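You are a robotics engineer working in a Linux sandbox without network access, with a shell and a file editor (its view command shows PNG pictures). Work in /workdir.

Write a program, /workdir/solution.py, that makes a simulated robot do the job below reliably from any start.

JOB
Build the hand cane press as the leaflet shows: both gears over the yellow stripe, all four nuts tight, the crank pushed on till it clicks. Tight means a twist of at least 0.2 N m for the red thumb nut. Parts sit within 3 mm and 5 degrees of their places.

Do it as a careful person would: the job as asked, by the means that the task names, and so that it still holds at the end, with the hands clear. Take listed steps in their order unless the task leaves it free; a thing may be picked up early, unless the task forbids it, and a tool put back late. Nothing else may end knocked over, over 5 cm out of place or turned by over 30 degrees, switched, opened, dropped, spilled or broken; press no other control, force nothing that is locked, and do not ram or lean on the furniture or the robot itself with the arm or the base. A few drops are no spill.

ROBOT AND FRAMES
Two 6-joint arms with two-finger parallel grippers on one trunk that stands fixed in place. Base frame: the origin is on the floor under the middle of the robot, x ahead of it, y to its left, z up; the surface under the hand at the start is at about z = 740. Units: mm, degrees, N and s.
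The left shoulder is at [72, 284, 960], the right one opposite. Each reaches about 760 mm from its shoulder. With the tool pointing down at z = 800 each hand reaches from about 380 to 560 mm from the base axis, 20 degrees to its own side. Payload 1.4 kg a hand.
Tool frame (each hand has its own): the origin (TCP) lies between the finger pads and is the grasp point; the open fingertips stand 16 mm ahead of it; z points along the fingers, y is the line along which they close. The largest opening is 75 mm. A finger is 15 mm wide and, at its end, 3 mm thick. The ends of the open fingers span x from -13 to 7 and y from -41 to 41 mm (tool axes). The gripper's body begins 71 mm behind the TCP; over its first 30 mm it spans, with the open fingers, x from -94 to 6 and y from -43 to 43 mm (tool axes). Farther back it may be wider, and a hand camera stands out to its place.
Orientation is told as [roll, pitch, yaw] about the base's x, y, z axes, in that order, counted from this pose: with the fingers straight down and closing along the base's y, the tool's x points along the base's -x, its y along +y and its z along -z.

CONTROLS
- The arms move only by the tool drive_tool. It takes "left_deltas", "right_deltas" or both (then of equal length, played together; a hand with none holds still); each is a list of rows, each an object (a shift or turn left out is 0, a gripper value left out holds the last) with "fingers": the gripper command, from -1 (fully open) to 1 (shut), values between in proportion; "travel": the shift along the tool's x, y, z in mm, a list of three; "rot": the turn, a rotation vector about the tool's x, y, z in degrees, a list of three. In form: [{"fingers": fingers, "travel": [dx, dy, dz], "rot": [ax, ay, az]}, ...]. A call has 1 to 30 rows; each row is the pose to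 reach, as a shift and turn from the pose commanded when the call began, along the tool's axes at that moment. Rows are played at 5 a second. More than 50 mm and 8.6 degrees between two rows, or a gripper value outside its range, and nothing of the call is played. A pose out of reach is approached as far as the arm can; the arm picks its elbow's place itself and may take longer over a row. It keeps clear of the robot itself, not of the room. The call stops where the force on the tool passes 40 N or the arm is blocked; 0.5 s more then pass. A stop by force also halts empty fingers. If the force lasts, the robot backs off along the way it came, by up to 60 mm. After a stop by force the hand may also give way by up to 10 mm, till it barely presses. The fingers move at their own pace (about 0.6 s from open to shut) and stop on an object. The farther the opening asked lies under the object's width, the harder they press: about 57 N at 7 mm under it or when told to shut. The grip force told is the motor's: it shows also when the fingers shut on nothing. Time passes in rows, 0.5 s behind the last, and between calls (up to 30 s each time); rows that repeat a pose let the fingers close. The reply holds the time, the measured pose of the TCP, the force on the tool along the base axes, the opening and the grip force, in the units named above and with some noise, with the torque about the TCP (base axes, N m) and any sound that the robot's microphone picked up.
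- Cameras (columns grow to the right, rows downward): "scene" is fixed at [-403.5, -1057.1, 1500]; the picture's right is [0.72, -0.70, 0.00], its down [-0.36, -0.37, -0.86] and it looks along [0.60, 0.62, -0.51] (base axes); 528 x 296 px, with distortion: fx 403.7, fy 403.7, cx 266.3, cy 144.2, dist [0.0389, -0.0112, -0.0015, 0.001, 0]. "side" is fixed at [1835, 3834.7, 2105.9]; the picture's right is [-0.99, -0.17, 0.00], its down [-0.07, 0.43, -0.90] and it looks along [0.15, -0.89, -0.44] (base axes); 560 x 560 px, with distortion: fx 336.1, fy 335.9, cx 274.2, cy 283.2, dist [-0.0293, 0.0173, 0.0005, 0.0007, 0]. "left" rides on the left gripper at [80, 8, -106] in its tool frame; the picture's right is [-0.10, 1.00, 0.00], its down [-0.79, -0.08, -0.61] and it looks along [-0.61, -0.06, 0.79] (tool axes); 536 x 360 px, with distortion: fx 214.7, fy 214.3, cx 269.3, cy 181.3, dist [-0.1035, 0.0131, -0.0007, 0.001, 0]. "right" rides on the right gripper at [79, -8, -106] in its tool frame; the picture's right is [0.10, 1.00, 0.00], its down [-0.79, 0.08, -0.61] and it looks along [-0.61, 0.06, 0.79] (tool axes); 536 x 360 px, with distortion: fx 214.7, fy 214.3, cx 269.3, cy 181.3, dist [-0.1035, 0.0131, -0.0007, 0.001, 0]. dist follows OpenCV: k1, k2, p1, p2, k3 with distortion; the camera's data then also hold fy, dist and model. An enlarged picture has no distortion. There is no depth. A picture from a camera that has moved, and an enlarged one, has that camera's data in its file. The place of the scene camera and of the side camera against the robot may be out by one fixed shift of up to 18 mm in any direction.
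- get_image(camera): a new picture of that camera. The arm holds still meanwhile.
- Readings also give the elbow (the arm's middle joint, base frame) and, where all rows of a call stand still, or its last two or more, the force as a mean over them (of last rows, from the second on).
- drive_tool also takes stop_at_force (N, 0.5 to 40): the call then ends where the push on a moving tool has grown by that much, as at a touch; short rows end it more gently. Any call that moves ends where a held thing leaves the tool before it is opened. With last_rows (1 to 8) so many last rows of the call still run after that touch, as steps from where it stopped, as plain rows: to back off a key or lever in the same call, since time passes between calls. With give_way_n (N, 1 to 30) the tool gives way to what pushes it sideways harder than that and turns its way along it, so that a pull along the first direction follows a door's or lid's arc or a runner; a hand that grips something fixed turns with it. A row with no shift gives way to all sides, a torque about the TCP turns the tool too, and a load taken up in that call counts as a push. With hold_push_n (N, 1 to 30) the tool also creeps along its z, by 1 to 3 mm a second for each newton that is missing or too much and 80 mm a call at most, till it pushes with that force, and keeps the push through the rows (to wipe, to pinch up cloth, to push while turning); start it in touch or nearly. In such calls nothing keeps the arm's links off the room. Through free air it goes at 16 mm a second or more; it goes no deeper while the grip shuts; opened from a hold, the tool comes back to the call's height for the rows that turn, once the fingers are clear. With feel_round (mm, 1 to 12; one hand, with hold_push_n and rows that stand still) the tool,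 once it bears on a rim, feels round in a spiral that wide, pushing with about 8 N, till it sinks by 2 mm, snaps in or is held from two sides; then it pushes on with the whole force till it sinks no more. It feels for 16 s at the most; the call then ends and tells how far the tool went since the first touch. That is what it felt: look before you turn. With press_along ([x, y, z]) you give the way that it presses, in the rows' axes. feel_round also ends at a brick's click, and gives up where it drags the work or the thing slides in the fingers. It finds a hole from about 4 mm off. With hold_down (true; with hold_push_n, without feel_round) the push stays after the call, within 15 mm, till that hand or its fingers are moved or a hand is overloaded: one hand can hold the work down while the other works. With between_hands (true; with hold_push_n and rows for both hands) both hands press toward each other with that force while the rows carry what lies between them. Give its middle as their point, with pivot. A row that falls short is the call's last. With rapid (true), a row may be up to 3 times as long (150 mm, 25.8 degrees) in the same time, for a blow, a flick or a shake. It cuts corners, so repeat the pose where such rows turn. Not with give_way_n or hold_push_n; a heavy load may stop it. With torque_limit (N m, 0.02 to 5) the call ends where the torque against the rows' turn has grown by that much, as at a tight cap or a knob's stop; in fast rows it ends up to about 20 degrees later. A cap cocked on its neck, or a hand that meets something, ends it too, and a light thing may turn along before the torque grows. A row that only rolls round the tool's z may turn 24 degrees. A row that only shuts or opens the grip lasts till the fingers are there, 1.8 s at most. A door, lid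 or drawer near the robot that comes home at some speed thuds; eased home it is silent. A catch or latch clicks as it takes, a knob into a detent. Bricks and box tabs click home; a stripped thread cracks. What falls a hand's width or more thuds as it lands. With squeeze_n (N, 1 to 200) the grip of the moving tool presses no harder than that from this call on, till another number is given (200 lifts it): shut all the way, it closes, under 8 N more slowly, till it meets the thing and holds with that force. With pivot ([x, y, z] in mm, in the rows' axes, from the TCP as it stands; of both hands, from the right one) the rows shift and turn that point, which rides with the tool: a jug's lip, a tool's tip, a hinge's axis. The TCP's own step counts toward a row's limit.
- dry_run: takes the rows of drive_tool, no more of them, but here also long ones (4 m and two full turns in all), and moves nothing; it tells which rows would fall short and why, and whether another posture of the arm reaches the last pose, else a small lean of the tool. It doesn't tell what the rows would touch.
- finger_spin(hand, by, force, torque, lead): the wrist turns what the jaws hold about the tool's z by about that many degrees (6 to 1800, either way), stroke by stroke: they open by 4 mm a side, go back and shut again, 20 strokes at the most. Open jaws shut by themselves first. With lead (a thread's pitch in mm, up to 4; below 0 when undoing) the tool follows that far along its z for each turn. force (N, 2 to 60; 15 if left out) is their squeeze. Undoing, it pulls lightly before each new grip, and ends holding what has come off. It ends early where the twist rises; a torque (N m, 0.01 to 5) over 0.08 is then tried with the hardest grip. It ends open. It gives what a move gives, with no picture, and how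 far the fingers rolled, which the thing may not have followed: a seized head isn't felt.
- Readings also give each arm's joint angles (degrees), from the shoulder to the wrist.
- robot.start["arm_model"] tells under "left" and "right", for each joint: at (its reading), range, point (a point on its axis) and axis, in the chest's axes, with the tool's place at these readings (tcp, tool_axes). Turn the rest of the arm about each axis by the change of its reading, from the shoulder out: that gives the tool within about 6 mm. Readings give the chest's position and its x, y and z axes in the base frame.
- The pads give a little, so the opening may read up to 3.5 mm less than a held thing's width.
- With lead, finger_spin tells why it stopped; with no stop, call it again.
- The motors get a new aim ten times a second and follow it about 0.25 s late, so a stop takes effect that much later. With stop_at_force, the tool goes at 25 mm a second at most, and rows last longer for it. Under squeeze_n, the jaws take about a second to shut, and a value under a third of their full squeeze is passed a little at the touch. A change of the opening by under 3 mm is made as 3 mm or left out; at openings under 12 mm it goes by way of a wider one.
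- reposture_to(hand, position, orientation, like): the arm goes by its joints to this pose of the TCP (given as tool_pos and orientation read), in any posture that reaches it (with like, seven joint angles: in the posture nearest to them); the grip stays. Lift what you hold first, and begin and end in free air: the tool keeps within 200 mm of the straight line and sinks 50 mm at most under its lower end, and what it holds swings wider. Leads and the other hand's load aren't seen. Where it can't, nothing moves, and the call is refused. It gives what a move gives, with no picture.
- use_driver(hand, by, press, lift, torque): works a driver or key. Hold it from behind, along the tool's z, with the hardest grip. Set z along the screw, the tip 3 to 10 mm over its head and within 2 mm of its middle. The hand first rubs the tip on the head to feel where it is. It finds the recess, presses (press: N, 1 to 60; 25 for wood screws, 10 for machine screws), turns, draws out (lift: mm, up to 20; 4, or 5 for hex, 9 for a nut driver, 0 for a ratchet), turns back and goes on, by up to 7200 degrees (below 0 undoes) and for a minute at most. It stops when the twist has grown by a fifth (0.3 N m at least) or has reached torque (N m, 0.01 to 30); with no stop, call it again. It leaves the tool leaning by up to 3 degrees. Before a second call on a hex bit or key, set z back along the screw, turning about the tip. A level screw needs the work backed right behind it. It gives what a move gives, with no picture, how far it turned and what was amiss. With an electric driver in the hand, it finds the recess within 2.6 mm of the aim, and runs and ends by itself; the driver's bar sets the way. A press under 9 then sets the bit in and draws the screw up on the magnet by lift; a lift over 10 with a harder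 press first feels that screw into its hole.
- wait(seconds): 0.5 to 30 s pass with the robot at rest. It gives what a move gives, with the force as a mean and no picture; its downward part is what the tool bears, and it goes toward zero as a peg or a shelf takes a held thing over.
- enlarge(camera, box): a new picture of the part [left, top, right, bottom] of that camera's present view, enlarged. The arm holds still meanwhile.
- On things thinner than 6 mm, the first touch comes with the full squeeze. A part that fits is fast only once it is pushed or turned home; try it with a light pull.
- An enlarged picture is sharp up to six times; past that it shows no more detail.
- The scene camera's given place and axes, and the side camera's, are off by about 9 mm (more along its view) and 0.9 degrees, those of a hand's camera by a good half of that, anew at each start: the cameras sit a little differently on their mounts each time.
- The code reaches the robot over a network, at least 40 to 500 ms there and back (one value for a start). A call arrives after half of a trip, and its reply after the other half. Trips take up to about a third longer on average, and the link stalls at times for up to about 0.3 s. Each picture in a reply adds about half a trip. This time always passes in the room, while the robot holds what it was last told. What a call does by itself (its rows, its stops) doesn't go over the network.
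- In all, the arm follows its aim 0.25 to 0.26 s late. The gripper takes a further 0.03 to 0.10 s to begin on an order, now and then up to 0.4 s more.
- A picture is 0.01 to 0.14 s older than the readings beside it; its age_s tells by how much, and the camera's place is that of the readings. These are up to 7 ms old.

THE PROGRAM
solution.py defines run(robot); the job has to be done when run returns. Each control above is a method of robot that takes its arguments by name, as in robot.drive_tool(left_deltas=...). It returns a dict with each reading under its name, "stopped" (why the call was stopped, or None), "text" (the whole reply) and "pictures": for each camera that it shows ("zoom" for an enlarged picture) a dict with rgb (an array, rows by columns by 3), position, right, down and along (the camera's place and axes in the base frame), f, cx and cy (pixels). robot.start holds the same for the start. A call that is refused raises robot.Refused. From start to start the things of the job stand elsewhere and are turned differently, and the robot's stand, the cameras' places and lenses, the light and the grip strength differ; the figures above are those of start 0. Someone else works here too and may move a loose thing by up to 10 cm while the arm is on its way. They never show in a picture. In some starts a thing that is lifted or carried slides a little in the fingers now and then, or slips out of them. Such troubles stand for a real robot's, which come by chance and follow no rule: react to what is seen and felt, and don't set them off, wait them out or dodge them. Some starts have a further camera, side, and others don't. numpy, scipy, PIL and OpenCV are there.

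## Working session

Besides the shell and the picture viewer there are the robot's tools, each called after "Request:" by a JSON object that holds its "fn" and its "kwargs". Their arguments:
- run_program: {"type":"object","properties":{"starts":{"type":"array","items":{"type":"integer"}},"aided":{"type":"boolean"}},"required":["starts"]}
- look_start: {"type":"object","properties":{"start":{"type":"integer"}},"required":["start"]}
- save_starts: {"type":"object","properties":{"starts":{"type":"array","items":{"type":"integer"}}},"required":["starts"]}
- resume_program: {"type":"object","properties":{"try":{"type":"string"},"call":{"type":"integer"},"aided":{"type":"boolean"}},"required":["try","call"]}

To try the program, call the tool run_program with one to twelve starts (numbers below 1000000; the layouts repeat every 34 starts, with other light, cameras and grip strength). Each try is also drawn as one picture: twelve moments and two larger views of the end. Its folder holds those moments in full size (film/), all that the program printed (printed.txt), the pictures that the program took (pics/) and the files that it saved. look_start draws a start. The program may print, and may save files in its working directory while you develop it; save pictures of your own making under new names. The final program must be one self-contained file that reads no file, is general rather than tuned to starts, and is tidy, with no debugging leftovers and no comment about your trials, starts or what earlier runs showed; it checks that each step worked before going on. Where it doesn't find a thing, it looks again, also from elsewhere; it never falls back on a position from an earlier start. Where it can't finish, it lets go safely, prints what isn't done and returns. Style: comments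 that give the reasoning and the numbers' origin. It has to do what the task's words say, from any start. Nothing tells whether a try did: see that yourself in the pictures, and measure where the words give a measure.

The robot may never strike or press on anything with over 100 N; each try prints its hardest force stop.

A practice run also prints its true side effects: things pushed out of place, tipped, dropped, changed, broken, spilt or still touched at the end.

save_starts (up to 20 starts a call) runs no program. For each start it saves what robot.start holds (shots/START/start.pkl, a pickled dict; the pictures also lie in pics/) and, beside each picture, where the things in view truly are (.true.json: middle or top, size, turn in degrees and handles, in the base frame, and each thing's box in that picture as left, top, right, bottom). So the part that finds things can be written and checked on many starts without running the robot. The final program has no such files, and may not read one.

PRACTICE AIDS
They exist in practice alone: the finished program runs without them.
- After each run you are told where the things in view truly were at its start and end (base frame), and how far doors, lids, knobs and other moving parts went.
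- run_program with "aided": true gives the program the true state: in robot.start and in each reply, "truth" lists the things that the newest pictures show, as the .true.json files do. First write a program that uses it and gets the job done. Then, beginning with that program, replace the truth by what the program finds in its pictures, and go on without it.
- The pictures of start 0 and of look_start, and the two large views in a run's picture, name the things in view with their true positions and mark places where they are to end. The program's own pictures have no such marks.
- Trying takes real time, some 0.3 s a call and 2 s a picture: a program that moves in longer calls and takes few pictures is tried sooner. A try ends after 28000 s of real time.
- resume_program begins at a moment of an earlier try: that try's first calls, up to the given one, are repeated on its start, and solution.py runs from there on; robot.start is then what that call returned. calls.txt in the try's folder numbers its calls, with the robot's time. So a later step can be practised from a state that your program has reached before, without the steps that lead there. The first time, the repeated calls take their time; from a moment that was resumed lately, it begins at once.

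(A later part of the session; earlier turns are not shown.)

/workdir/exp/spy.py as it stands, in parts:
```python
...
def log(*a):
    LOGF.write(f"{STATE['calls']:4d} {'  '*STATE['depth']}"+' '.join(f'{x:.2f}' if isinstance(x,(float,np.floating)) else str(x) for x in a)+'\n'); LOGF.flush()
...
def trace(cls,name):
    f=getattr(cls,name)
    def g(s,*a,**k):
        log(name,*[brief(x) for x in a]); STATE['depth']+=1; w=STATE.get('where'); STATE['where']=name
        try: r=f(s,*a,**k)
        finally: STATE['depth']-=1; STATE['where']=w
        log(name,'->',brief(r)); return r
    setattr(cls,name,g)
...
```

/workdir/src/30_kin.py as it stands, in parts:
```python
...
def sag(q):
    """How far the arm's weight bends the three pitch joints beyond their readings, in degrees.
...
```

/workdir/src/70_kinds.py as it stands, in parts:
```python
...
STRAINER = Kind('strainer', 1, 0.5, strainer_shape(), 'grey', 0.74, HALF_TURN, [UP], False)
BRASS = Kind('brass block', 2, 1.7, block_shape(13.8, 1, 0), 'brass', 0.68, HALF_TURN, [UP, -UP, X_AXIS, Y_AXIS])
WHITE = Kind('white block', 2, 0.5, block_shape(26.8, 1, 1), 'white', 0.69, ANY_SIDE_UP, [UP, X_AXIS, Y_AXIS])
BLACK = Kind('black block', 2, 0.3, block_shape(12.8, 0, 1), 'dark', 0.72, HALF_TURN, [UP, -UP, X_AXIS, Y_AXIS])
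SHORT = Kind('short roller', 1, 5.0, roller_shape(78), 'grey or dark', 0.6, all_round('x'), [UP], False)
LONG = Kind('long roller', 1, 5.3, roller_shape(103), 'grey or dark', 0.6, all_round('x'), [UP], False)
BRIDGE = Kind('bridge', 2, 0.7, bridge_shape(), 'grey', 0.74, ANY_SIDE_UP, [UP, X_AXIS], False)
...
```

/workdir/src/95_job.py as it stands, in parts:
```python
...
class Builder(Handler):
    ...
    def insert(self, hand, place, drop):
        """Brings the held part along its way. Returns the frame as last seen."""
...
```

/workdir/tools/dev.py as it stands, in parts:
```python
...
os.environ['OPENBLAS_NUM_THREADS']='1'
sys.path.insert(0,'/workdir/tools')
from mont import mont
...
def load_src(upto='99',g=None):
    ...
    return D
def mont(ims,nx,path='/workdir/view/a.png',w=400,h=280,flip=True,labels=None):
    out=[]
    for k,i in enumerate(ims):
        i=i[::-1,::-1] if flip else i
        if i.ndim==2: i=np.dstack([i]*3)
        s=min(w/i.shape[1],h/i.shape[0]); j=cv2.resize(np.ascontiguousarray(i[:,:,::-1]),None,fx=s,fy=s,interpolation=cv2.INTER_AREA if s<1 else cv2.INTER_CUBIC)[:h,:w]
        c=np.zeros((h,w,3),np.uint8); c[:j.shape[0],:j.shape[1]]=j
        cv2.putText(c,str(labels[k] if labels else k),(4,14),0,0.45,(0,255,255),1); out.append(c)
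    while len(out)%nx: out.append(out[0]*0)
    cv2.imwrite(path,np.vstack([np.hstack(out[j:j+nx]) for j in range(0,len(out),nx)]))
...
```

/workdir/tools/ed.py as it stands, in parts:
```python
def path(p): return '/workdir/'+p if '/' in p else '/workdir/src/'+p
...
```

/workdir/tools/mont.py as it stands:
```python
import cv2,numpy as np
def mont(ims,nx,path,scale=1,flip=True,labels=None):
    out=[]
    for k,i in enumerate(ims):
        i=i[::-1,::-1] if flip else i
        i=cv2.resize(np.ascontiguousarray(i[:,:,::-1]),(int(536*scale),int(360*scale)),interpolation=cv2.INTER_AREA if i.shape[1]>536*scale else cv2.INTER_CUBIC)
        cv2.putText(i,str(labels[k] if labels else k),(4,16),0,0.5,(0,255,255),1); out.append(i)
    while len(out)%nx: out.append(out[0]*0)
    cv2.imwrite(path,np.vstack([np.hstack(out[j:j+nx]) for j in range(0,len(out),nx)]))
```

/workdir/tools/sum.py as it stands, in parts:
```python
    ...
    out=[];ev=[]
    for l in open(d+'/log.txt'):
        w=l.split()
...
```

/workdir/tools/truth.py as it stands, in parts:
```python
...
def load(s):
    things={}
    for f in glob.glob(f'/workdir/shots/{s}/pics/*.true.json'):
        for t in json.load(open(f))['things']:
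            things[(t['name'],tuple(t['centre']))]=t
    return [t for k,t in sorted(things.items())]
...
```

Request:
{"fn": "run_program", "kwargs": {"starts": [0,20,22,23,24,25,26]}}

```text
start 0: the program ran to its end; ended at 121 s after 70 calls; force stops 0; side effects: none; picture: runs/027_start0/film.png
truly, at the start (base frame, mm): short-shafted roller middle [718.0, -128.0, 780.0], turned -168.0 degrees; hand press frame middle [532.0, -334.0, 831.0], turned -135.0 degrees; long-shafted roller middle [786.0, -189.0, 780.0], turned -170.0 degrees; juice pan middle [683.0, -36.0, 761.0], turned -124.0 degrees; pulp strainer middle [608.0, -147.0, 758.0], turned -124.0 degrees; feed plate middle [647.0, 59.0, 760.0], turned 49.0 degrees; brass bearing block middle [319.0, -374.0, 762.0], turned 40.0 degrees; white spacer block middle [383.0, -400.0, 775.0], turned 70.0 degrees; black top block middle [293.0, -307.0, 761.0], turned 178.0 degrees; clamp bridge middle [448.0, -491.0, 755.0], turned -135.0 degrees; brass bearing block middle [225.0, -596.0, 757.0], turned -109.0 degrees; white spacer block middle [337.0, -485.0, 775.0], turned -135.0 degrees; black top block middle [231.0, -379.0, 761.0], turned -135.0 degrees; clamp bridge middle [395.0, -544.0, 755.0], turned -135.0 degrees; red thumb nut middle [369.0, -333.0, 752.0], turned 134.0 degrees; red thumb nut middle [209.0, -433.0, 756.0], turned -171.0 degrees
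truly, at the end (base frame, mm): short-shafted roller middle [718.0, -128.0, 780.0], turned -168.0 degrees; hand press frame middle [532.0, -334.0, 831.0], turned -135.0 degrees; long-shafted roller middle [786.0, -189.0, 780.0], turned -170.0 degrees; juice pan middle [683.0, -36.0, 761.0], turned -124.0 degrees; pulp strainer middle [608.0, -147.0, 758.0], turned -124.0 degrees; feed plate middle [647.0, 59.0, 760.0], turned 49.0 degrees; brass bearing block middle [319.0, -374.0, 762.0], turned 40.0 degrees; white spacer block middle [383.0, -400.0, 775.0], turned 70.0 degrees; black top block middle [293.0, -307.0, 761.0], turned 178.0 degrees; clamp bridge middle [448.0, -491.0, 755.0], turned -135.0 degrees; brass bearing block middle [225.0, -596.0, 757.0], turned -109.0 degrees; white spacer block middle [337.0, -485.0, 775.0], turned -135.0 degrees; black top block middle [231.0, -379.0, 761.0], turned -135.0 degrees; clamp bridge middle [395.0, -544.0, 755.0], turned -135.0 degrees; red thumb nut middle [369.0, -333.0, 752.0], turned 134.0 degrees; red thumb nut middle [209.0, -433.0, 756.0], turned -171.0 degrees
17 [ 527.3 -333.6] -134.87835074649232

start 20: the program ran to its end; ended at 117 s after 74 calls; force stops 0; side effects: none; picture: runs/027_start20/film.png
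truly, at the start (base frame, mm): short-shafted roller middle [549.0, 407.0, 780.0], turned -123.0 degrees; hand press frame middle [554.0, 137.0, 831.0], turned -89.0 degrees; long-shafted roller middle [640.0, 414.0, 780.0], turned -125.0 degrees; juice pan middle [458.0, 445.0, 761.0], turned -78.0 degrees; pulp strainer middle [486.0, 314.0, 758.0], turned -78.0 degrees; feed plate middle [337.0, 429.0, 757.0], turned 94.0 degrees; brass bearing block middle [415.0, 23.0, 759.0], turned 172.0 degrees; white spacer block middle [469.0, -43.0, 775.0], turned 65.0 degrees; black top block middle [391.0, -36.0, 761.0], turned 173.0 degrees; clamp bridge middle [614.0, -30.0, 755.0], turned -90.0 degrees; brass bearing block middle [454.0, -97.0, 762.0], turned 169.0 degrees; white spacer block middle [505.0, -147.0, 775.0], turned -10.0 degrees; black top block middle [376.0, -93.0, 761.0], turned 179.0 degrees; clamp bridge middle [614.0, -105.0, 755.0], turned -90.0 degrees; red thumb nut middle [368.0, -148.0, 756.0], turned -162.0 degrees; red thumb nut middle [365.0, 19.0, 751.0], turned 143.0 degrees
truly, at the end (base frame, mm): short-shafted roller middle [549.0, 407.0, 780.0], turned -123.0 degrees; hand press frame middle [554.0, 137.0, 831.0], turned -89.0 degrees; long-shafted roller middle [640.0, 414.0, 780.0], turned -125.0 degrees; juice pan middle [458.0, 445.0, 761.0], turned -78.0 degrees; pulp strainer middle [486.0, 314.0, 758.0], turned -78.0 degrees; feed plate middle [337.0, 429.0, 757.0], turned 94.0 degrees; brass bearing block middle [415.0, 23.0, 759.0], turned 172.0 degrees; white spacer block middle [469.0, -43.0, 775.0], turned 65.0 degrees; black top block middle [391.0, -36.0, 761.0], turned 173.0 degrees; clamp bridge middle [614.0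, -30.0, 755.0], turned -90.0 degrees; brass bearing block middle [454.0, -97.0, 762.0], turned 169.0 degrees; white spacer block middle [505.0, -147.0, 775.0], turned -10.0 degrees; black top block middle [376.0, -93.0, 761.0], turned 179.0 degrees; clamp bridge middle [614.0, -105.0, 755.0], turned -90.0 degrees; red thumb nut middle [368.0, -148.0, 756.0], turned -162.0 degrees; red thumb nut middle [365.0, 19.0, 751.0], turned 143.0 degrees
16 [548. 141.] -87.83740184563204

start 22: the program ran to its end; ended at 112 s after 74 calls; force stops 0; side effects: none; picture: runs/027_start22/film.png
truly, at the start (base frame, mm): short-shafted roller middle [549.0, 357.0, 780.0], turned -110.0 degrees; hand press frame middle [584.0, 77.0, 831.0], turned -89.0 degrees; long-shafted roller middle [640.0, 363.0, 780.0], turned -113.0 degrees; juice pan middle [363.0, 417.0, 761.0], turned -158.0 degrees; pulp strainer middle [486.0, 264.0, 758.0], turned -78.0 degrees; feed plate middle [397.0, 317.0, 760.0], turned -78.0 degrees; brass bearing block middle [456.0, -80.0, 762.0], turned -90.0 degrees; white spacer block middle [500.0, -78.0, 775.0], turned 19.0 degrees; black top block middle [355.0, -91.0, 761.0], turned 136.0 degrees; clamp bridge middle [614.0, -80.0, 755.0], turned -90.0 degrees; brass bearing block middle [456.0, -155.0, 762.0], turned -90.0 degrees; white spacer block middle [487.0, -295.0, 771.0], turned -178.0 degrees; black top block middle [381.0, -155.0, 761.0], turned -90.0 degrees; clamp bridge middle [614.0, -155.0, 755.0], turned -90.0 degrees; red thumb nut middle [448.0, -30.0, 751.0], turned 139.0 degrees; red thumb nut middle [329.0, -264.0, 752.0], turned -179.0 degrees
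truly, at the end (base frame, mm): short-shafted roller middle [549.0, 357.0, 780.0], turned -110.0 degrees; hand press frame middle [584.0, 77.0, 831.0], turned -89.0 degrees; long-shafted roller middle [640.0, 363.0, 780.0], turned -113.0 degrees; juice pan middle [363.0, 417.0, 761.0], turned -158.0 degrees; pulp strainer middle [486.0, 264.0, 758.0], turned -78.0 degrees; feed plate middle [397.0, 317.0, 760.0], turned -78.0 degrees; brass bearing block middle [456.0, -80.0, 762.0], turned -90.0 degrees; white spacer block middle [500.0, -78.0, 775.0], turned 19.0 degrees; black top block middle [355.0, -91.0, 761.0], turned 136.0 degrees; clamp bridge middle [614.0, -80.0, 755.0], turned -90.0 degrees; brass bearing block middle [456.0, -155.0, 762.0], turned -90.0 degrees; white spacer block middle [487.0, -295.0, 771.0], turned -178.0 degrees; black top block middle [381.0, -155.0, 761.0], turned -90.0 degrees; clamp bridge middle [614.0, -155.0, 755.0], turned -90.0 degrees; red thumb nut middle [448.0, -30.0, 751.0], turned 139.0 degrees; red thumb nut middle [329.0, -264.0, 752.0], turned -179.0 degrees
17 [577.9  80.7] -88.35979185283009

start 23: the program ran to its end; ended at 75 s after 52 calls; force stops 0; side effects: none; picture: runs/027_start23/film.png
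truly, at the start (base frame, mm): short-shafted roller middle [549.0, 307.0, 780.0], turned -118.0 degrees; hand press frame middle [573.0, 30.0, 831.0], turned -87.0 degrees; long-shafted roller middle [640.0, 313.0, 780.0], turned -121.0 degrees; juice pan middle [458.0, 345.0, 761.0], turned -78.0 degrees; pulp strainer middle [486.0, 214.0, 758.0], turned -78.0 degrees; feed plate middle [397.0, 267.0, 760.0], turned -78.0 degrees; brass bearing block middle [456.0, -130.0, 762.0], turned -90.0 degrees; white spacer block middle [496.0, -147.0, 775.0], turned -33.0 degrees; black top block middle [359.0, -95.0, 761.0], turned 59.0 degrees; clamp bridge middle [592.0, -110.0, 755.0], turned 92.0 degrees; brass bearing block middle [458.0, -318.0, 762.0], turned 33.0 degrees; white spacer block middle [501.0, -226.0, 775.0], turned -19.0 degrees; black top block middle [378.0, -163.0, 761.0], turned -158.0 degrees; clamp bridge middle [614.0, -205.0, 755.0], turned -90.0 degrees; red thumb nut middle [657.0, -350.0, 750.0], turned -46.0 degrees; red thumb nut middle [439.0, -267.0, 756.0], turned -90.0 degrees
truly, at the end (base frame, mm): short-shafted roller middle [549.0, 307.0, 780.0], turned -118.0 degrees; hand press frame middle [573.0, 30.0, 831.0], turned -87.0 degrees; long-shafted roller middle [640.0, 313.0, 780.0], turned -121.0 degrees; juice pan middle [458.0, 345.0, 761.0], turned -78.0 degrees; pulp strainer middle [486.0, 214.0, 758.0], turned -78.0 degrees; feed plate middle [397.0, 267.0, 760.0], turned -78.0 degrees; brass bearing block middle [456.0, -130.0, 762.0], turned -90.0 degrees; white spacer block middle [496.0, -147.0, 775.0], turned -33.0 degrees; black top block middle [359.0, -95.0, 761.0], turned 59.0 degrees; clamp bridge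 middle [592.0, -110.0, 755.0], turned 92.0 degrees; brass bearing block middle [458.0, -318.0, 762.0], turned 33.0 degrees; white spacer block middle [501.0, -226.0, 775.0], turned -19.0 degrees; black top block middle [378.0, -163.0, 761.0], turned -158.0 degrees; clamp bridge middle [614.0, -205.0, 755.0], turned -90.0 degrees; red thumb nut middle [657.0, -350.0, 750.0], turned -46.0 degrees; red thumb nut middle [439.0, -267.0, 756.0], turned -90.0 degrees
18 [569.7  34.1] -86.43694594186846

start 24: the program ran to its end; ended at 85 s after 52 calls; force stops 0; side effects: none; picture: runs/027_start24/film.png
truly, at the start (base frame, mm): short-shafted roller middle [549.0, 357.0, 780.0], turned -111.0 degrees; hand press frame middle [563.0, 90.0, 831.0], turned -90.0 degrees; long-shafted roller middle [640.0, 363.0, 780.0], turned -113.0 degrees; juice pan middle [375.0, 430.0, 761.0], turned 179.0 degrees; pulp strainer middle [486.0, 264.0, 758.0], turned -78.0 degrees; feed plate middle [397.0, 317.0, 760.0], turned -78.0 degrees; brass bearing block middle [418.0, -119.0, 762.0], turned 81.0 degrees; white spacer block middle [469.0, -84.0, 775.0], turned 172.0 degrees; black top block middle [381.0, -44.0, 761.0], turned -98.0 degrees; clamp bridge middle [603.0, -68.0, 755.0], turned -8.0 degrees; brass bearing block middle [512.0, -212.0, 762.0], turned 141.0 degrees; white spacer block middle [495.0, -154.0, 775.0], turned 61.0 degrees; black top block middle [419.0, -168.0, 761.0], turned 78.0 degrees; clamp bridge middle [614.0, -155.0, 755.0], turned -90.0 degrees; red thumb nut middle [354.0, -141.0, 756.0], turned -38.0 degrees; red thumb nut middle [421.0, -264.0, 756.0], turned 169.0 degrees
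truly, at the end (base frame, mm): short-shafted roller middle [549.0, 357.0, 780.0], turned -111.0 degrees; hand press frame middle [563.0, 90.0, 831.0], turned -90.0 degrees; long-shafted roller middle [640.0, 363.0, 780.0], turned -113.0 degrees; juice pan middle [375.0, 430.0, 761.0], turned 179.0 degrees; pulp strainer middle [486.0, 264.0, 758.0], turned -78.0 degrees; feed plate middle [397.0, 317.0, 760.0], turned -78.0 degrees; brass bearing block middle [418.0, -119.0, 762.0], turned 81.0 degrees; white spacer block middle [469.0, -84.0, 775.0], turned 172.0 degrees; black top block middle [381.0, -44.0, 761.0], turned -98.0 degrees; clamp bridge middle [603.0, -68.0, 755.0], turned -8.0 degrees; brass bearing block middle [512.0, -212.0, 762.0], turned 141.0 degrees; white spacer block middle [495.0, -154.0, 775.0], turned 61.0 degrees; black top block middle [419.0, -168.0, 761.0], turned 78.0 degrees; clamp bridge middle [614.0, -155.0, 755.0], turned -90.0 degrees; red thumb nut middle [354.0, -141.0, 756.0], turned -38.0 degrees; red thumb nut middle [421.0, -264.0, 756.0], turned 169.0 degrees
18 [549.6  99.2] -88.77937868318439

start 25: the program ran to its end; ended at 80 s after 52 calls; force stops 0; side effects: none; picture: runs/027_start25/film.png
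truly, at the start (base frame, mm): short-shafted roller middle [549.0, 407.0, 780.0], turned -111.0 degrees; hand press frame middle [581.0, 132.0, 831.0], turned -90.0 degrees; long-shafted roller middle [640.0, 413.0, 780.0], turned -113.0 degrees; juice pan middle [377.0, 486.0, 761.0], turned -24.0 degrees; pulp strainer middle [486.0, 314.0, 758.0], turned -78.0 degrees; feed plate middle [397.0, 367.0, 760.0], turned -78.0 degrees; brass bearing block middle [456.0, -30.0, 762.0], turned -90.0 degrees; white spacer block middle [501.0, -12.0, 775.0], turned -42.0 degrees; black top block middle [401.0, 21.0, 758.0], turned 145.0 degrees; clamp bridge middle [614.0, -30.0, 755.0], turned -90.0 degrees; brass bearing block middle [456.0, -105.0, 762.0], turned -90.0 degrees; white spacer block middle [513.0, -271.0, 753.0], turned -30.0 degrees; black top block middle [381.0, -105.0, 761.0], turned -90.0 degrees; clamp bridge middle [518.0, -100.0, 755.0], turned -79.0 degrees; red thumb nut middle [360.0, -155.0, 756.0], turned 57.0 degrees; red thumb nut middle [439.0, -167.0, 756.0], turned -90.0 degrees
truly, at the end (base frame, mm): short-shafted roller middle [549.0, 407.0, 780.0], turned -111.0 degrees; hand press frame middle [581.0, 132.0, 831.0], turned -90.0 degrees; long-shafted roller middle [640.0, 413.0, 780.0], turned -113.0 degrees; juice pan middle [377.0, 486.0, 761.0], turned -24.0 degrees; pulp strainer middle [486.0, 314.0, 758.0], turned -78.0 degrees; feed plate middle [397.0, 367.0, 760.0], turned -78.0 degrees; brass bearing block middle [456.0, -30.0, 762.0], turned -90.0 degrees; white spacer block middle [501.0, -12.0, 775.0], turned -42.0 degrees; black top block middle [401.0, 21.0, 758.0], turned 145.0 degrees; clamp bridge middle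 [614.0, -30.0, 755.0], turned -90.0 degrees; brass bearing block middle [456.0, -105.0, 762.0], turned -90.0 degrees; white spacer block middle [513.0, -271.0, 753.0], turned -30.0 degrees; black top block middle [381.0, -105.0, 761.0], turned -90.0 degrees; clamp bridge middle [518.0, -100.0, 755.0], turned -79.0 degrees; red thumb nut middle [360.0, -155.0, 756.0], turned 57.0 degrees; red thumb nut middle [439.0, -167.0, 756.0], turned -90.0 degrees
18 [587.3 141.5] -88.52032673327186

start 26: the program ran to its end; ended at 75 s after 52 calls; force stops 0; side effects: none; picture: runs/027_start26/film.png
truly, at the start (base frame, mm): short-shafted roller middle [543.0, 306.0, 780.0], turned -119.0 degrees; hand press frame middle [565.0, 33.0, 831.0], turned -88.0 degrees; long-shafted roller middle [634.0, 311.0, 780.0], turned -122.0 degrees; juice pan middle [453.0, 345.0, 761.0], turned -79.0 degrees; pulp strainer middle [478.0, 214.0, 758.0], turned -79.0 degrees; feed plate middle [390.0, 268.0, 760.0], turned -79.0 degrees; brass bearing block middle [456.0, -130.0, 762.0], turned -90.0 degrees; white spacer block middle [497.0, -113.0, 775.0], turned 18.0 degrees; black top block middle [370.0, -169.0, 761.0], turned 90.0 degrees; clamp bridge middle [614.0, -130.0, 755.0], turned -90.0 degrees; brass bearing block middle [445.0, -267.0, 762.0], turned 123.0 degrees; white spacer block middle [451.0, -191.0, 775.0], turned -69.0 degrees; black top block middle [367.0, -226.0, 761.0], turned 165.0 degrees; clamp bridge middle [539.0, -291.0, 755.0], turned -160.0 degrees; red thumb nut middle [356.0, -336.0, 756.0], turned -7.0 degrees; red thumb nut middle [361.0, -94.0, 756.0], turned -4.0 degrees
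truly, at the end (base frame, mm): short-shafted roller middle [543.0, 306.0, 780.0], turned -119.0 degrees; hand press frame middle [565.0, 33.0, 831.0], turned -88.0 degrees; long-shafted roller middle [634.0, 311.0, 780.0], turned -122.0 degrees; juice pan middle [453.0, 345.0, 761.0], turned -79.0 degrees; pulp strainer middle [478.0, 214.0, 758.0], turned -79.0 degrees; feed plate middle [390.0, 268.0, 760.0], turned -79.0 degrees; brass bearing block middle [456.0, -130.0, 762.0], turned -90.0 degrees; white spacer block middle [497.0, -113.0, 775.0], turned 18.0 degrees; black top block middle [370.0, -169.0, 761.0], turned 90.0 degrees; clamp bridge middle [614.0, -130.0, 755.0], turned -90.0 degrees; brass bearing block middle [445.0, -267.0, 762.0], turned 123.0 degrees; white spacer block middle [451.0, -191.0, 775.0], turned -69.0 degrees; black top block middle [367.0, -226.0, 761.0], turned 165.0 degrees; clamp bridge middle [539.0, -291.0, 755.0], turned -160.0 degrees; red thumb nut middle [356.0, -336.0, 756.0], turned -7.0 degrees; red thumb nut middle [361.0, -94.0, 756.0], turned -4.0 degrees
18 [573.3  21.4] -88.96550643379938
```

Request:
{"fn": "run_program", "kwargs": {"starts": [27,28,29,30,31,32,33]}}

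```text
start 27: the program ran to its end; ended at 95 s after 52 calls; force stops 0; side effects: none; picture: runs/028_start27/film.png
truly, at the start (base frame, mm): short-shafted roller middle [499.0, 407.0, 780.0], turned -129.0 degrees; hand press frame middle [529.0, 132.0, 831.0], turned -94.0 degrees; long-shafted roller middle [590.0, 414.0, 780.0], turned -132.0 degrees; juice pan middle [378.0, 534.0, 753.0], turned 10.0 degrees; pulp strainer middle [436.0, 314.0, 758.0], turned -78.0 degrees; feed plate middle [325.0, 354.0, 760.0], turned 91.0 degrees; brass bearing block middle [373.0, -21.0, 762.0], turned -39.0 degrees; white spacer block middle [481.0, -30.0, 775.0], turned -90.0 degrees; black top block middle [307.0, -46.0, 761.0], turned 21.0 degrees; clamp bridge middle [564.0, -30.0, 755.0], turned -90.0 degrees; brass bearing block middle [406.0, -105.0, 762.0], turned -90.0 degrees; white spacer block middle [481.0, -105.0, 775.0], turned -90.0 degrees; black top block middle [317.0, -159.0, 761.0], turned -63.0 degrees; clamp bridge middle [564.0, -105.0, 755.0], turned -90.0 degrees; red thumb nut middle [353.0, -218.0, 756.0], turned -163.0 degrees; red thumb nut middle [389.0, -167.0, 756.0], turned -90.0 degrees
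truly, at the end (base frame, mm): short-shafted roller middle [499.0, 407.0, 780.0], turned -129.0 degrees; hand press frame middle [529.0, 132.0, 831.0], turned -94.0 degrees; long-shafted roller middle [590.0, 414.0, 780.0], turned -132.0 degrees; juice pan middle [378.0, 534.0, 753.0], turned 10.0 degrees; pulp strainer middle [436.0, 314.0, 758.0], turned -78.0 degrees; feed plate middle [325.0, 354.0, 760.0], turned 91.0 degrees; brass bearing block middle [373.0, -21.0, 762.0], turned -39.0 degrees; white spacer block middle [481.0, -30.0, 775.0], turned -90.0 degrees; black top block middle [307.0, -46.0, 761.0], turned 21.0 degrees; clamp bridge middle [564.0, -30.0, 755.0], turned -90.0 degrees; brass bearing block middle [406.0, -105.0, 762.0], turned -90.0 degrees; white spacer block middle [481.0, -105.0, 775.0], turned -90.0 degrees; black top block middle [317.0, -159.0, 761.0], turned -63.0 degrees; clamp bridge middle [564.0, -105.0, 755.0], turned -90.0 degrees; red thumb nut middle [353.0, -218.0, 756.0], turned -163.0 degrees; red thumb nut middle [389.0, -167.0, 756.0], turned -90.0 degrees
18 [542.2 118.6] -94.72145426207503

start 28: the program ran to its end; ended at 73 s after 52 calls; force stops 0; side effects: none; picture: runs/028_start28/film.png
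truly, at the start (base frame, mm): short-shafted roller middle [549.0, 457.0, 780.0], turned -110.0 degrees; hand press frame middle [563.0, 190.0, 831.0], turned -90.0 degrees; long-shafted roller middle [640.0, 464.0, 780.0], turned -113.0 degrees; juice pan middle [372.0, 538.0, 761.0], turned 26.0 degrees; pulp strainer middle [486.0, 364.0, 758.0], turned -78.0 degrees; feed plate middle [397.0, 417.0, 760.0], turned -78.0 degrees; brass bearing block middle [364.0, 32.0, 762.0], turned -1.0 degrees; white spacer block middle [531.0, 20.0, 775.0], turned -90.0 degrees; black top block middle [439.0, 85.0, 753.0], turned -110.0 degrees; clamp bridge middle [614.0, 20.0, 755.0], turned -90.0 degrees; brass bearing block middle [477.0, -107.0, 762.0], turned -127.0 degrees; white spacer block middle [480.0, -40.0, 775.0], turned -97.0 degrees; black top block middle [381.0, -55.0, 761.0], turned -90.0 degrees; clamp bridge middle [614.0, -55.0, 755.0], turned -90.0 degrees; red thumb nut middle [365.0, -144.0, 756.0], turned 57.0 degrees; red thumb nut middle [427.0, -41.0, 756.0], turned -87.0 degrees
truly, at the end (base frame, mm): short-shafted roller middle [549.0, 457.0, 780.0], turned -110.0 degrees; hand press frame middle [563.0, 190.0, 831.0], turned -90.0 degrees; long-shafted roller middle [640.0, 464.0, 780.0], turned -113.0 degrees; juice pan middle [372.0, 538.0, 761.0], turned 26.0 degrees; pulp strainer middle [486.0, 364.0, 758.0], turned -78.0 degrees; feed plate middle [397.0, 417.0, 760.0], turned -78.0 degrees; brass bearing block middle [364.0, 32.0, 762.0], turned -1.0 degrees; white spacer block middle [531.0, 20.0, 775.0], turned -90.0 degrees; black top block middle [439.0, 85.0, 753.0], turned -110.0 degrees; clamp bridge middle [614.0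, 20.0, 755.0], turned -90.0 degrees; brass bearing block middle [477.0, -107.0, 762.0], turned -127.0 degrees; white spacer block middle [480.0, -40.0, 775.0], turned -97.0 degrees; black top block middle [381.0, -55.0, 761.0], turned -90.0 degrees; clamp bridge middle [614.0, -55.0, 755.0], turned -90.0 degrees; red thumb nut middle [365.0, -144.0, 756.0], turned 57.0 degrees; red thumb nut middle [427.0, -41.0, 756.0], turned -87.0 degrees
18 [555.4 188.7] -90.1985118257074

start 29: the program ran to its end; ended at 85 s after 52 calls; force stops 0; side effects: none; picture: runs/028_start29/film.png
truly, at the start (base frame, mm): short-shafted roller middle [549.0, 407.0, 780.0], turned -118.0 degrees; hand press frame middle [568.0, 132.0, 831.0], turned -93.0 degrees; long-shafted roller middle [640.0, 413.0, 780.0], turned -121.0 degrees; juice pan middle [458.0, 445.0, 761.0], turned -78.0 degrees; pulp strainer middle [486.0, 314.0, 758.0], turned -78.0 degrees; feed plate middle [397.0, 367.0, 760.0], turned -78.0 degrees; brass bearing block middle [412.0, -5.0, 762.0], turned -95.0 degrees; white spacer block middle [493.0, -46.0, 775.0], turned -114.0 degrees; black top block middle [354.0, -14.0, 761.0], turned -10.0 degrees; clamp bridge middle [614.0, -30.0, 755.0], turned -90.0 degrees; brass bearing block middle [596.0, -263.0, 758.0], turned -15.0 degrees; white spacer block middle [483.0, -131.0, 775.0], turned 165.0 degrees; black top block middle [401.0, -93.0, 761.0], turned -139.0 degrees; clamp bridge middle [614.0, -105.0, 755.0], turned -90.0 degrees; red thumb nut middle [363.0, -146.0, 756.0], turned 120.0 degrees; red thumb nut middle [439.0, -167.0, 756.0], turned -90.0 degrees
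truly, at the end (base frame, mm): short-shafted roller middle [549.0, 407.0, 780.0], turned -118.0 degrees; hand press frame middle [568.0, 132.0, 831.0], turned -93.0 degrees; long-shafted roller middle [640.0, 413.0, 780.0], turned -121.0 degrees; juice pan middle [458.0, 445.0, 761.0], turned -78.0 degrees; pulp strainer middle [486.0, 314.0, 758.0], turned -78.0 degrees; feed plate middle [397.0, 367.0, 760.0], turned -78.0 degrees; brass bearing block middle [412.0, -5.0, 762.0], turned -95.0 degrees; white spacer block middle [493.0, -46.0, 775.0], turned -114.0 degrees; black top block middle [354.0, -14.0, 761.0], turned -10.0 degrees; clamp bridge middle [614.0, -30.0, 755.0], turned -90.0 degrees; brass bearing block middle [596.0, -263.0, 758.0], turned -15.0 degrees; white spacer block middle [483.0, -131.0, 775.0], turned 165.0 degrees; black top block middle [401.0, -93.0, 761.0], turned -139.0 degrees; clamp bridge middle [614.0, -105.0, 755.0], turned -90.0 degrees; red thumb nut middle [363.0, -146.0, 756.0], turned 120.0 degrees; red thumb nut middle [439.0, -167.0, 756.0], turned -90.0 degrees
18 [561.6 136.8] -92.22470677697191

start 30: the program ran to its end; ended at 80 s after 52 calls; force stops 0; side effects: none; picture: runs/028_start30/film.png
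truly, at the start (base frame, mm): short-shafted roller middle [599.0, 357.0, 780.0], turned -121.0 degrees; hand press frame middle [613.0, 90.0, 831.0], turned -90.0 degrees; long-shafted roller middle [690.0, 363.0, 780.0], turned -124.0 degrees; juice pan middle [508.0, 395.0, 761.0], turned -78.0 degrees; pulp strainer middle [536.0, 264.0, 758.0], turned -78.0 degrees; feed plate middle [396.0, 380.0, 758.0], turned -74.0 degrees; brass bearing block middle [506.0, -80.0, 762.0], turned -90.0 degrees; white spacer block middle [581.0, -80.0, 775.0], turned -90.0 degrees; black top block middle [437.0, -11.0, 753.0], turned 96.0 degrees; clamp bridge middle [664.0, -80.0, 755.0], turned -90.0 degrees; brass bearing block middle [516.0, -205.0, 762.0], turned -38.0 degrees; white spacer block middle [559.0, -127.0, 775.0], turned 79.0 degrees; black top block middle [406.0, -126.0, 761.0], turned -131.0 degrees; clamp bridge middle [630.0, -184.0, 755.0], turned -97.0 degrees; red thumb nut middle [435.0, -186.0, 756.0], turned -114.0 degrees; red thumb nut middle [465.0, -229.0, 756.0], turned -90.0 degrees
truly, at the end (base frame, mm): short-shafted roller middle [599.0, 357.0, 780.0], turned -121.0 degrees; hand press frame middle [613.0, 90.0, 831.0], turned -90.0 degrees; long-shafted roller middle [690.0, 363.0, 780.0], turned -124.0 degrees; juice pan middle [508.0, 395.0, 761.0], turned -78.0 degrees; pulp strainer middle [536.0, 264.0, 758.0], turned -78.0 degrees; feed plate middle [396.0, 380.0, 758.0], turned -74.0 degrees; brass bearing block middle [506.0, -80.0, 762.0], turned -90.0 degrees; white spacer block middle [581.0, -80.0, 775.0], turned -90.0 degrees; black top block middle [437.0, -11.0, 753.0], turned 96.0 degrees; clamp bridge middle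 [664.0, -80.0, 755.0], turned -90.0 degrees; brass bearing block middle [516.0, -205.0, 762.0], turned -38.0 degrees; white spacer block middle [559.0, -127.0, 775.0], turned 79.0 degrees; black top block middle [406.0, -126.0, 761.0], turned -131.0 degrees; clamp bridge middle [630.0, -184.0, 755.0], turned -97.0 degrees; red thumb nut middle [435.0, -186.0, 756.0], turned -114.0 degrees; red thumb nut middle [465.0, -229.0, 756.0], turned -90.0 degrees
18 [600.8  89.7] -90.03588875253254

start 31: the program ran to its end; ended at 108 s after 61 calls; force stops 0; side effects: none; picture: runs/028_start31/film.png
truly, at the start (base frame, mm): short-shafted roller middle [583.0, 271.0, 780.0], turned -113.0 degrees; hand press frame middle [625.0, -17.0, 831.0], turned -90.0 degrees; long-shafted roller middle [673.0, 284.0, 780.0], turned -116.0 degrees; juice pan middle [490.0, 302.0, 761.0], turned -74.0 degrees; pulp strainer middle [528.0, 173.0, 758.0], turned -74.0 degrees; feed plate middle [435.0, 219.0, 760.0], turned -74.0 degrees; brass bearing block middle [506.0, -180.0, 762.0], turned -90.0 degrees; white spacer block middle [543.0, -197.0, 775.0], turned 19.0 degrees; black top block middle [417.0, -153.0, 761.0], turned -110.0 degrees; clamp bridge middle [664.0, -180.0, 755.0], turned -90.0 degrees; brass bearing block middle [526.0, -303.0, 762.0], turned 129.0 degrees; white spacer block middle [581.0, -255.0, 775.0], turned -90.0 degrees; black top block middle [431.0, -255.0, 761.0], turned -90.0 degrees; clamp bridge middle [640.0, -279.0, 755.0], turned 108.0 degrees; red thumb nut middle [431.0, -317.0, 756.0], turned -90.0 degrees; red thumb nut middle [489.0, -317.0, 756.0], turned -90.0 degrees
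truly, at the end (base frame, mm): short-shafted roller middle [583.0, 271.0, 780.0], turned -113.0 degrees; hand press frame middle [625.0, -17.0, 831.0], turned -90.0 degrees; long-shafted roller middle [673.0, 284.0, 780.0], turned -116.0 degrees; juice pan middle [490.0, 302.0, 761.0], turned -74.0 degrees; pulp strainer middle [528.0, 173.0, 758.0], turned -74.0 degrees; feed plate middle [435.0, 219.0, 760.0], turned -74.0 degrees; brass bearing block middle [506.0, -180.0, 762.0], turned -90.0 degrees; white spacer block middle [543.0, -197.0, 775.0], turned 19.0 degrees; black top block middle [417.0, -153.0, 761.0], turned -110.0 degrees; clamp bridge middle [664.0, -180.0, 755.0], turned -90.0 degrees; brass bearing block middle [526.0, -303.0, 762.0], turned 129.0 degrees; white spacer block middle [581.0, -255.0, 775.0], turned -90.0 degrees; black top block middle [431.0, -255.0, 761.0], turned -90.0 degrees; clamp bridge middle [640.0, -279.0, 755.0], turned 108.0 degrees; red thumb nut middle [431.0, -317.0, 756.0], turned -90.0 degrees; red thumb nut middle [489.0, -317.0, 756.0], turned -90.0 degrees
18 [615.7   2.4] -87.7114917300563

start 32: the program ran to its end; ended at 70 s after 52 calls; force stops 0; side effects: none; picture: runs/028_start32/film.png
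truly, at the start (base frame, mm): short-shafted roller middle [599.0, 307.0, 780.0], turned -121.0 degrees; hand press frame middle [613.0, 40.0, 831.0], turned -90.0 degrees; long-shafted roller middle [690.0, 313.0, 780.0], turned -124.0 degrees; juice pan middle [466.0, 423.0, 759.0], turned -102.0 degrees; pulp strainer middle [536.0, 214.0, 758.0], turned -78.0 degrees; feed plate middle [447.0, 267.0, 760.0], turned -78.0 degrees; brass bearing block middle [435.0, -159.0, 762.0], turned -109.0 degrees; white spacer block middle [581.0, -130.0, 775.0], turned -90.0 degrees; black top block middle [407.0, -100.0, 761.0], turned 35.0 degrees; clamp bridge middle [664.0, -130.0, 755.0], turned -90.0 degrees; brass bearing block middle [536.0, -299.0, 762.0], turned -70.0 degrees; white spacer block middle [549.0, -243.0, 775.0], turned 115.0 degrees; black top block middle [483.0, -98.0, 761.0], turned -106.0 degrees; clamp bridge middle [664.0, -205.0, 755.0], turned -90.0 degrees; red thumb nut middle [404.0, -337.0, 756.0], turned -25.0 degrees; red thumb nut middle [462.0, -252.0, 756.0], turned -50.0 degrees
truly, at the end (base frame, mm): short-shafted roller middle [599.0, 307.0, 780.0], turned -121.0 degrees; hand press frame middle [613.0, 40.0, 831.0], turned -90.0 degrees; long-shafted roller middle [690.0, 313.0, 780.0], turned -124.0 degrees; juice pan middle [466.0, 423.0, 759.0], turned -102.0 degrees; pulp strainer middle [536.0, 214.0, 758.0], turned -78.0 degrees; feed plate middle [447.0, 267.0, 760.0], turned -78.0 degrees; brass bearing block middle [435.0, -159.0, 762.0], turned -109.0 degrees; white spacer block middle [581.0, -130.0, 775.0], turned -90.0 degrees; black top block middle [407.0, -100.0, 761.0], turned 35.0 degrees; clamp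 bridge middle [664.0, -130.0, 755.0], turned -90.0 degrees; brass bearing block middle [536.0, -299.0, 762.0], turned -70.0 degrees; white spacer block middle [549.0, -243.0, 775.0], turned 115.0 degrees; black top block middle [483.0, -98.0, 761.0], turned -106.0 degrees; clamp bridge middle [664.0, -205.0, 755.0], turned -90.0 degrees; red thumb nut middle [404.0, -337.0, 756.0], turned -25.0 degrees; red thumb nut middle [462.0, -252.0, 756.0], turned -50.0 degrees
18 [600.3  32.1] -91.27898387152977

start 33: the program ran to its end; ended at 72 s after 52 calls; force stops 0; side effects: none; picture: runs/028_start33/film.png
truly, at the start (base frame, mm): short-shafted roller middle [549.0, 357.0, 780.0], turned -124.0 degrees; hand press frame middle [559.0, 86.0, 831.0], turned -88.0 degrees; long-shafted roller middle [640.0, 364.0, 780.0], turned -127.0 degrees; juice pan middle [378.0, 481.0, 757.0], turned -155.0 degrees; pulp strainer middle [486.0, 264.0, 758.0], turned -78.0 degrees; feed plate middle [397.0, 317.0, 760.0], turned -78.0 degrees; brass bearing block middle [423.0, -53.0, 762.0], turned -78.0 degrees; white spacer block middle [496.0, -87.0, 775.0], turned 43.0 degrees; black top block middle [381.0, -80.0, 761.0], turned -90.0 degrees; clamp bridge middle [614.0, -80.0, 755.0], turned -90.0 degrees; brass bearing block middle [576.0, -286.0, 762.0], turned 106.0 degrees; white spacer block middle [470.0, -169.0, 775.0], turned 164.0 degrees; black top block middle [362.0, -167.0, 761.0], turned 51.0 degrees; clamp bridge middle [560.0, -177.0, 755.0], turned -62.0 degrees; red thumb nut middle [381.0, -217.0, 756.0], turned -90.0 degrees; red thumb nut middle [439.0, -217.0, 756.0], turned -90.0 degrees
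truly, at the end (base frame, mm): short-shafted roller middle [549.0, 357.0, 780.0], turned -124.0 degrees; hand press frame middle [559.0, 86.0, 831.0], turned -88.0 degrees; long-shafted roller middle [640.0, 364.0, 780.0], turned -127.0 degrees; juice pan middle [378.0, 481.0, 757.0], turned -155.0 degrees; pulp strainer middle [486.0, 264.0, 758.0], turned -78.0 degrees; feed plate middle [397.0, 317.0, 760.0], turned -78.0 degrees; brass bearing block middle [423.0, -53.0, 762.0], turned -78.0 degrees; white spacer block middle [496.0, -87.0, 775.0], turned 43.0 degrees; black top block middle [381.0, -80.0, 761.0], turned -90.0 degrees; clamp bridge middle [614.0, -80.0, 755.0], turned -90.0 degrees; brass bearing block middle [576.0, -286.0, 762.0], turned 106.0 degrees; white spacer block middle [470.0, -169.0, 775.0], turned 164.0 degrees; black top block middle [362.0, -167.0, 761.0], turned 51.0 degrees; clamp bridge middle [560.0, -177.0, 755.0], turned -62.0 degrees; red thumb nut middle [381.0, -217.0, 756.0], turned -90.0 degrees; red thumb nut middle [439.0, -217.0, 756.0], turned -90.0 degrees
18 [553.9 101.3] -86.5099504984462
```

```bash
cd /workdir && cat > /tmp/b.py <<'E'
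import sys; sys.path.insert(0,'/workdir/tools')
from dev import *
load_src('60',globals())
import matplotlib; matplotlib.use('Agg'); import matplotlib.pyplot as plt
fig,ax=plt.subplots(3,6,figsize=(18,9))
for c,s in enumerate((6,8,13,14,16,18)):
    d=f'/workdir/runs/026_start{s}'
    calls={int(l.split()[0]) for l in open(d+'/log.txt') if ' settle ' in l}
    tr=[t for t in pickle.load(open(d+'/trace.pkl','rb')) if t['call'] in calls and t['part'] not in('short roller','long roller','brass block')]
    for side,col in((1,'r'),(-1,'b')):
        q=np.array([t['q'] for t in tr if t['side']==side]); e=q-np.array([t['aim'] for t in tr if t['side']==side]); sg=sag(q)
        for j in(1,2,3): ax[j-1,c].plot(sg[:,j],e[:,j],col+'.'); ax[j-1,c].set_title(f'{s} j{j}'); ax[j-1,c].set_ylim(-3,3); ax[j-1,c].grid(True)
plt.tight_layout(); plt.savefig('/workdir/view/a.png',dpi=70)
E
python3 /tmp/b.py
```

```text
Traceback (most recent call last):
  File "/tmp/b.py", line 4, in <module>
    import matplotlib; matplotlib.use('Agg'); import matplotlib.pyplot as plt
    ^^^^^^^^^^^^^^^^^
ModuleNotFoundError: No module named 'matplotlib'
```

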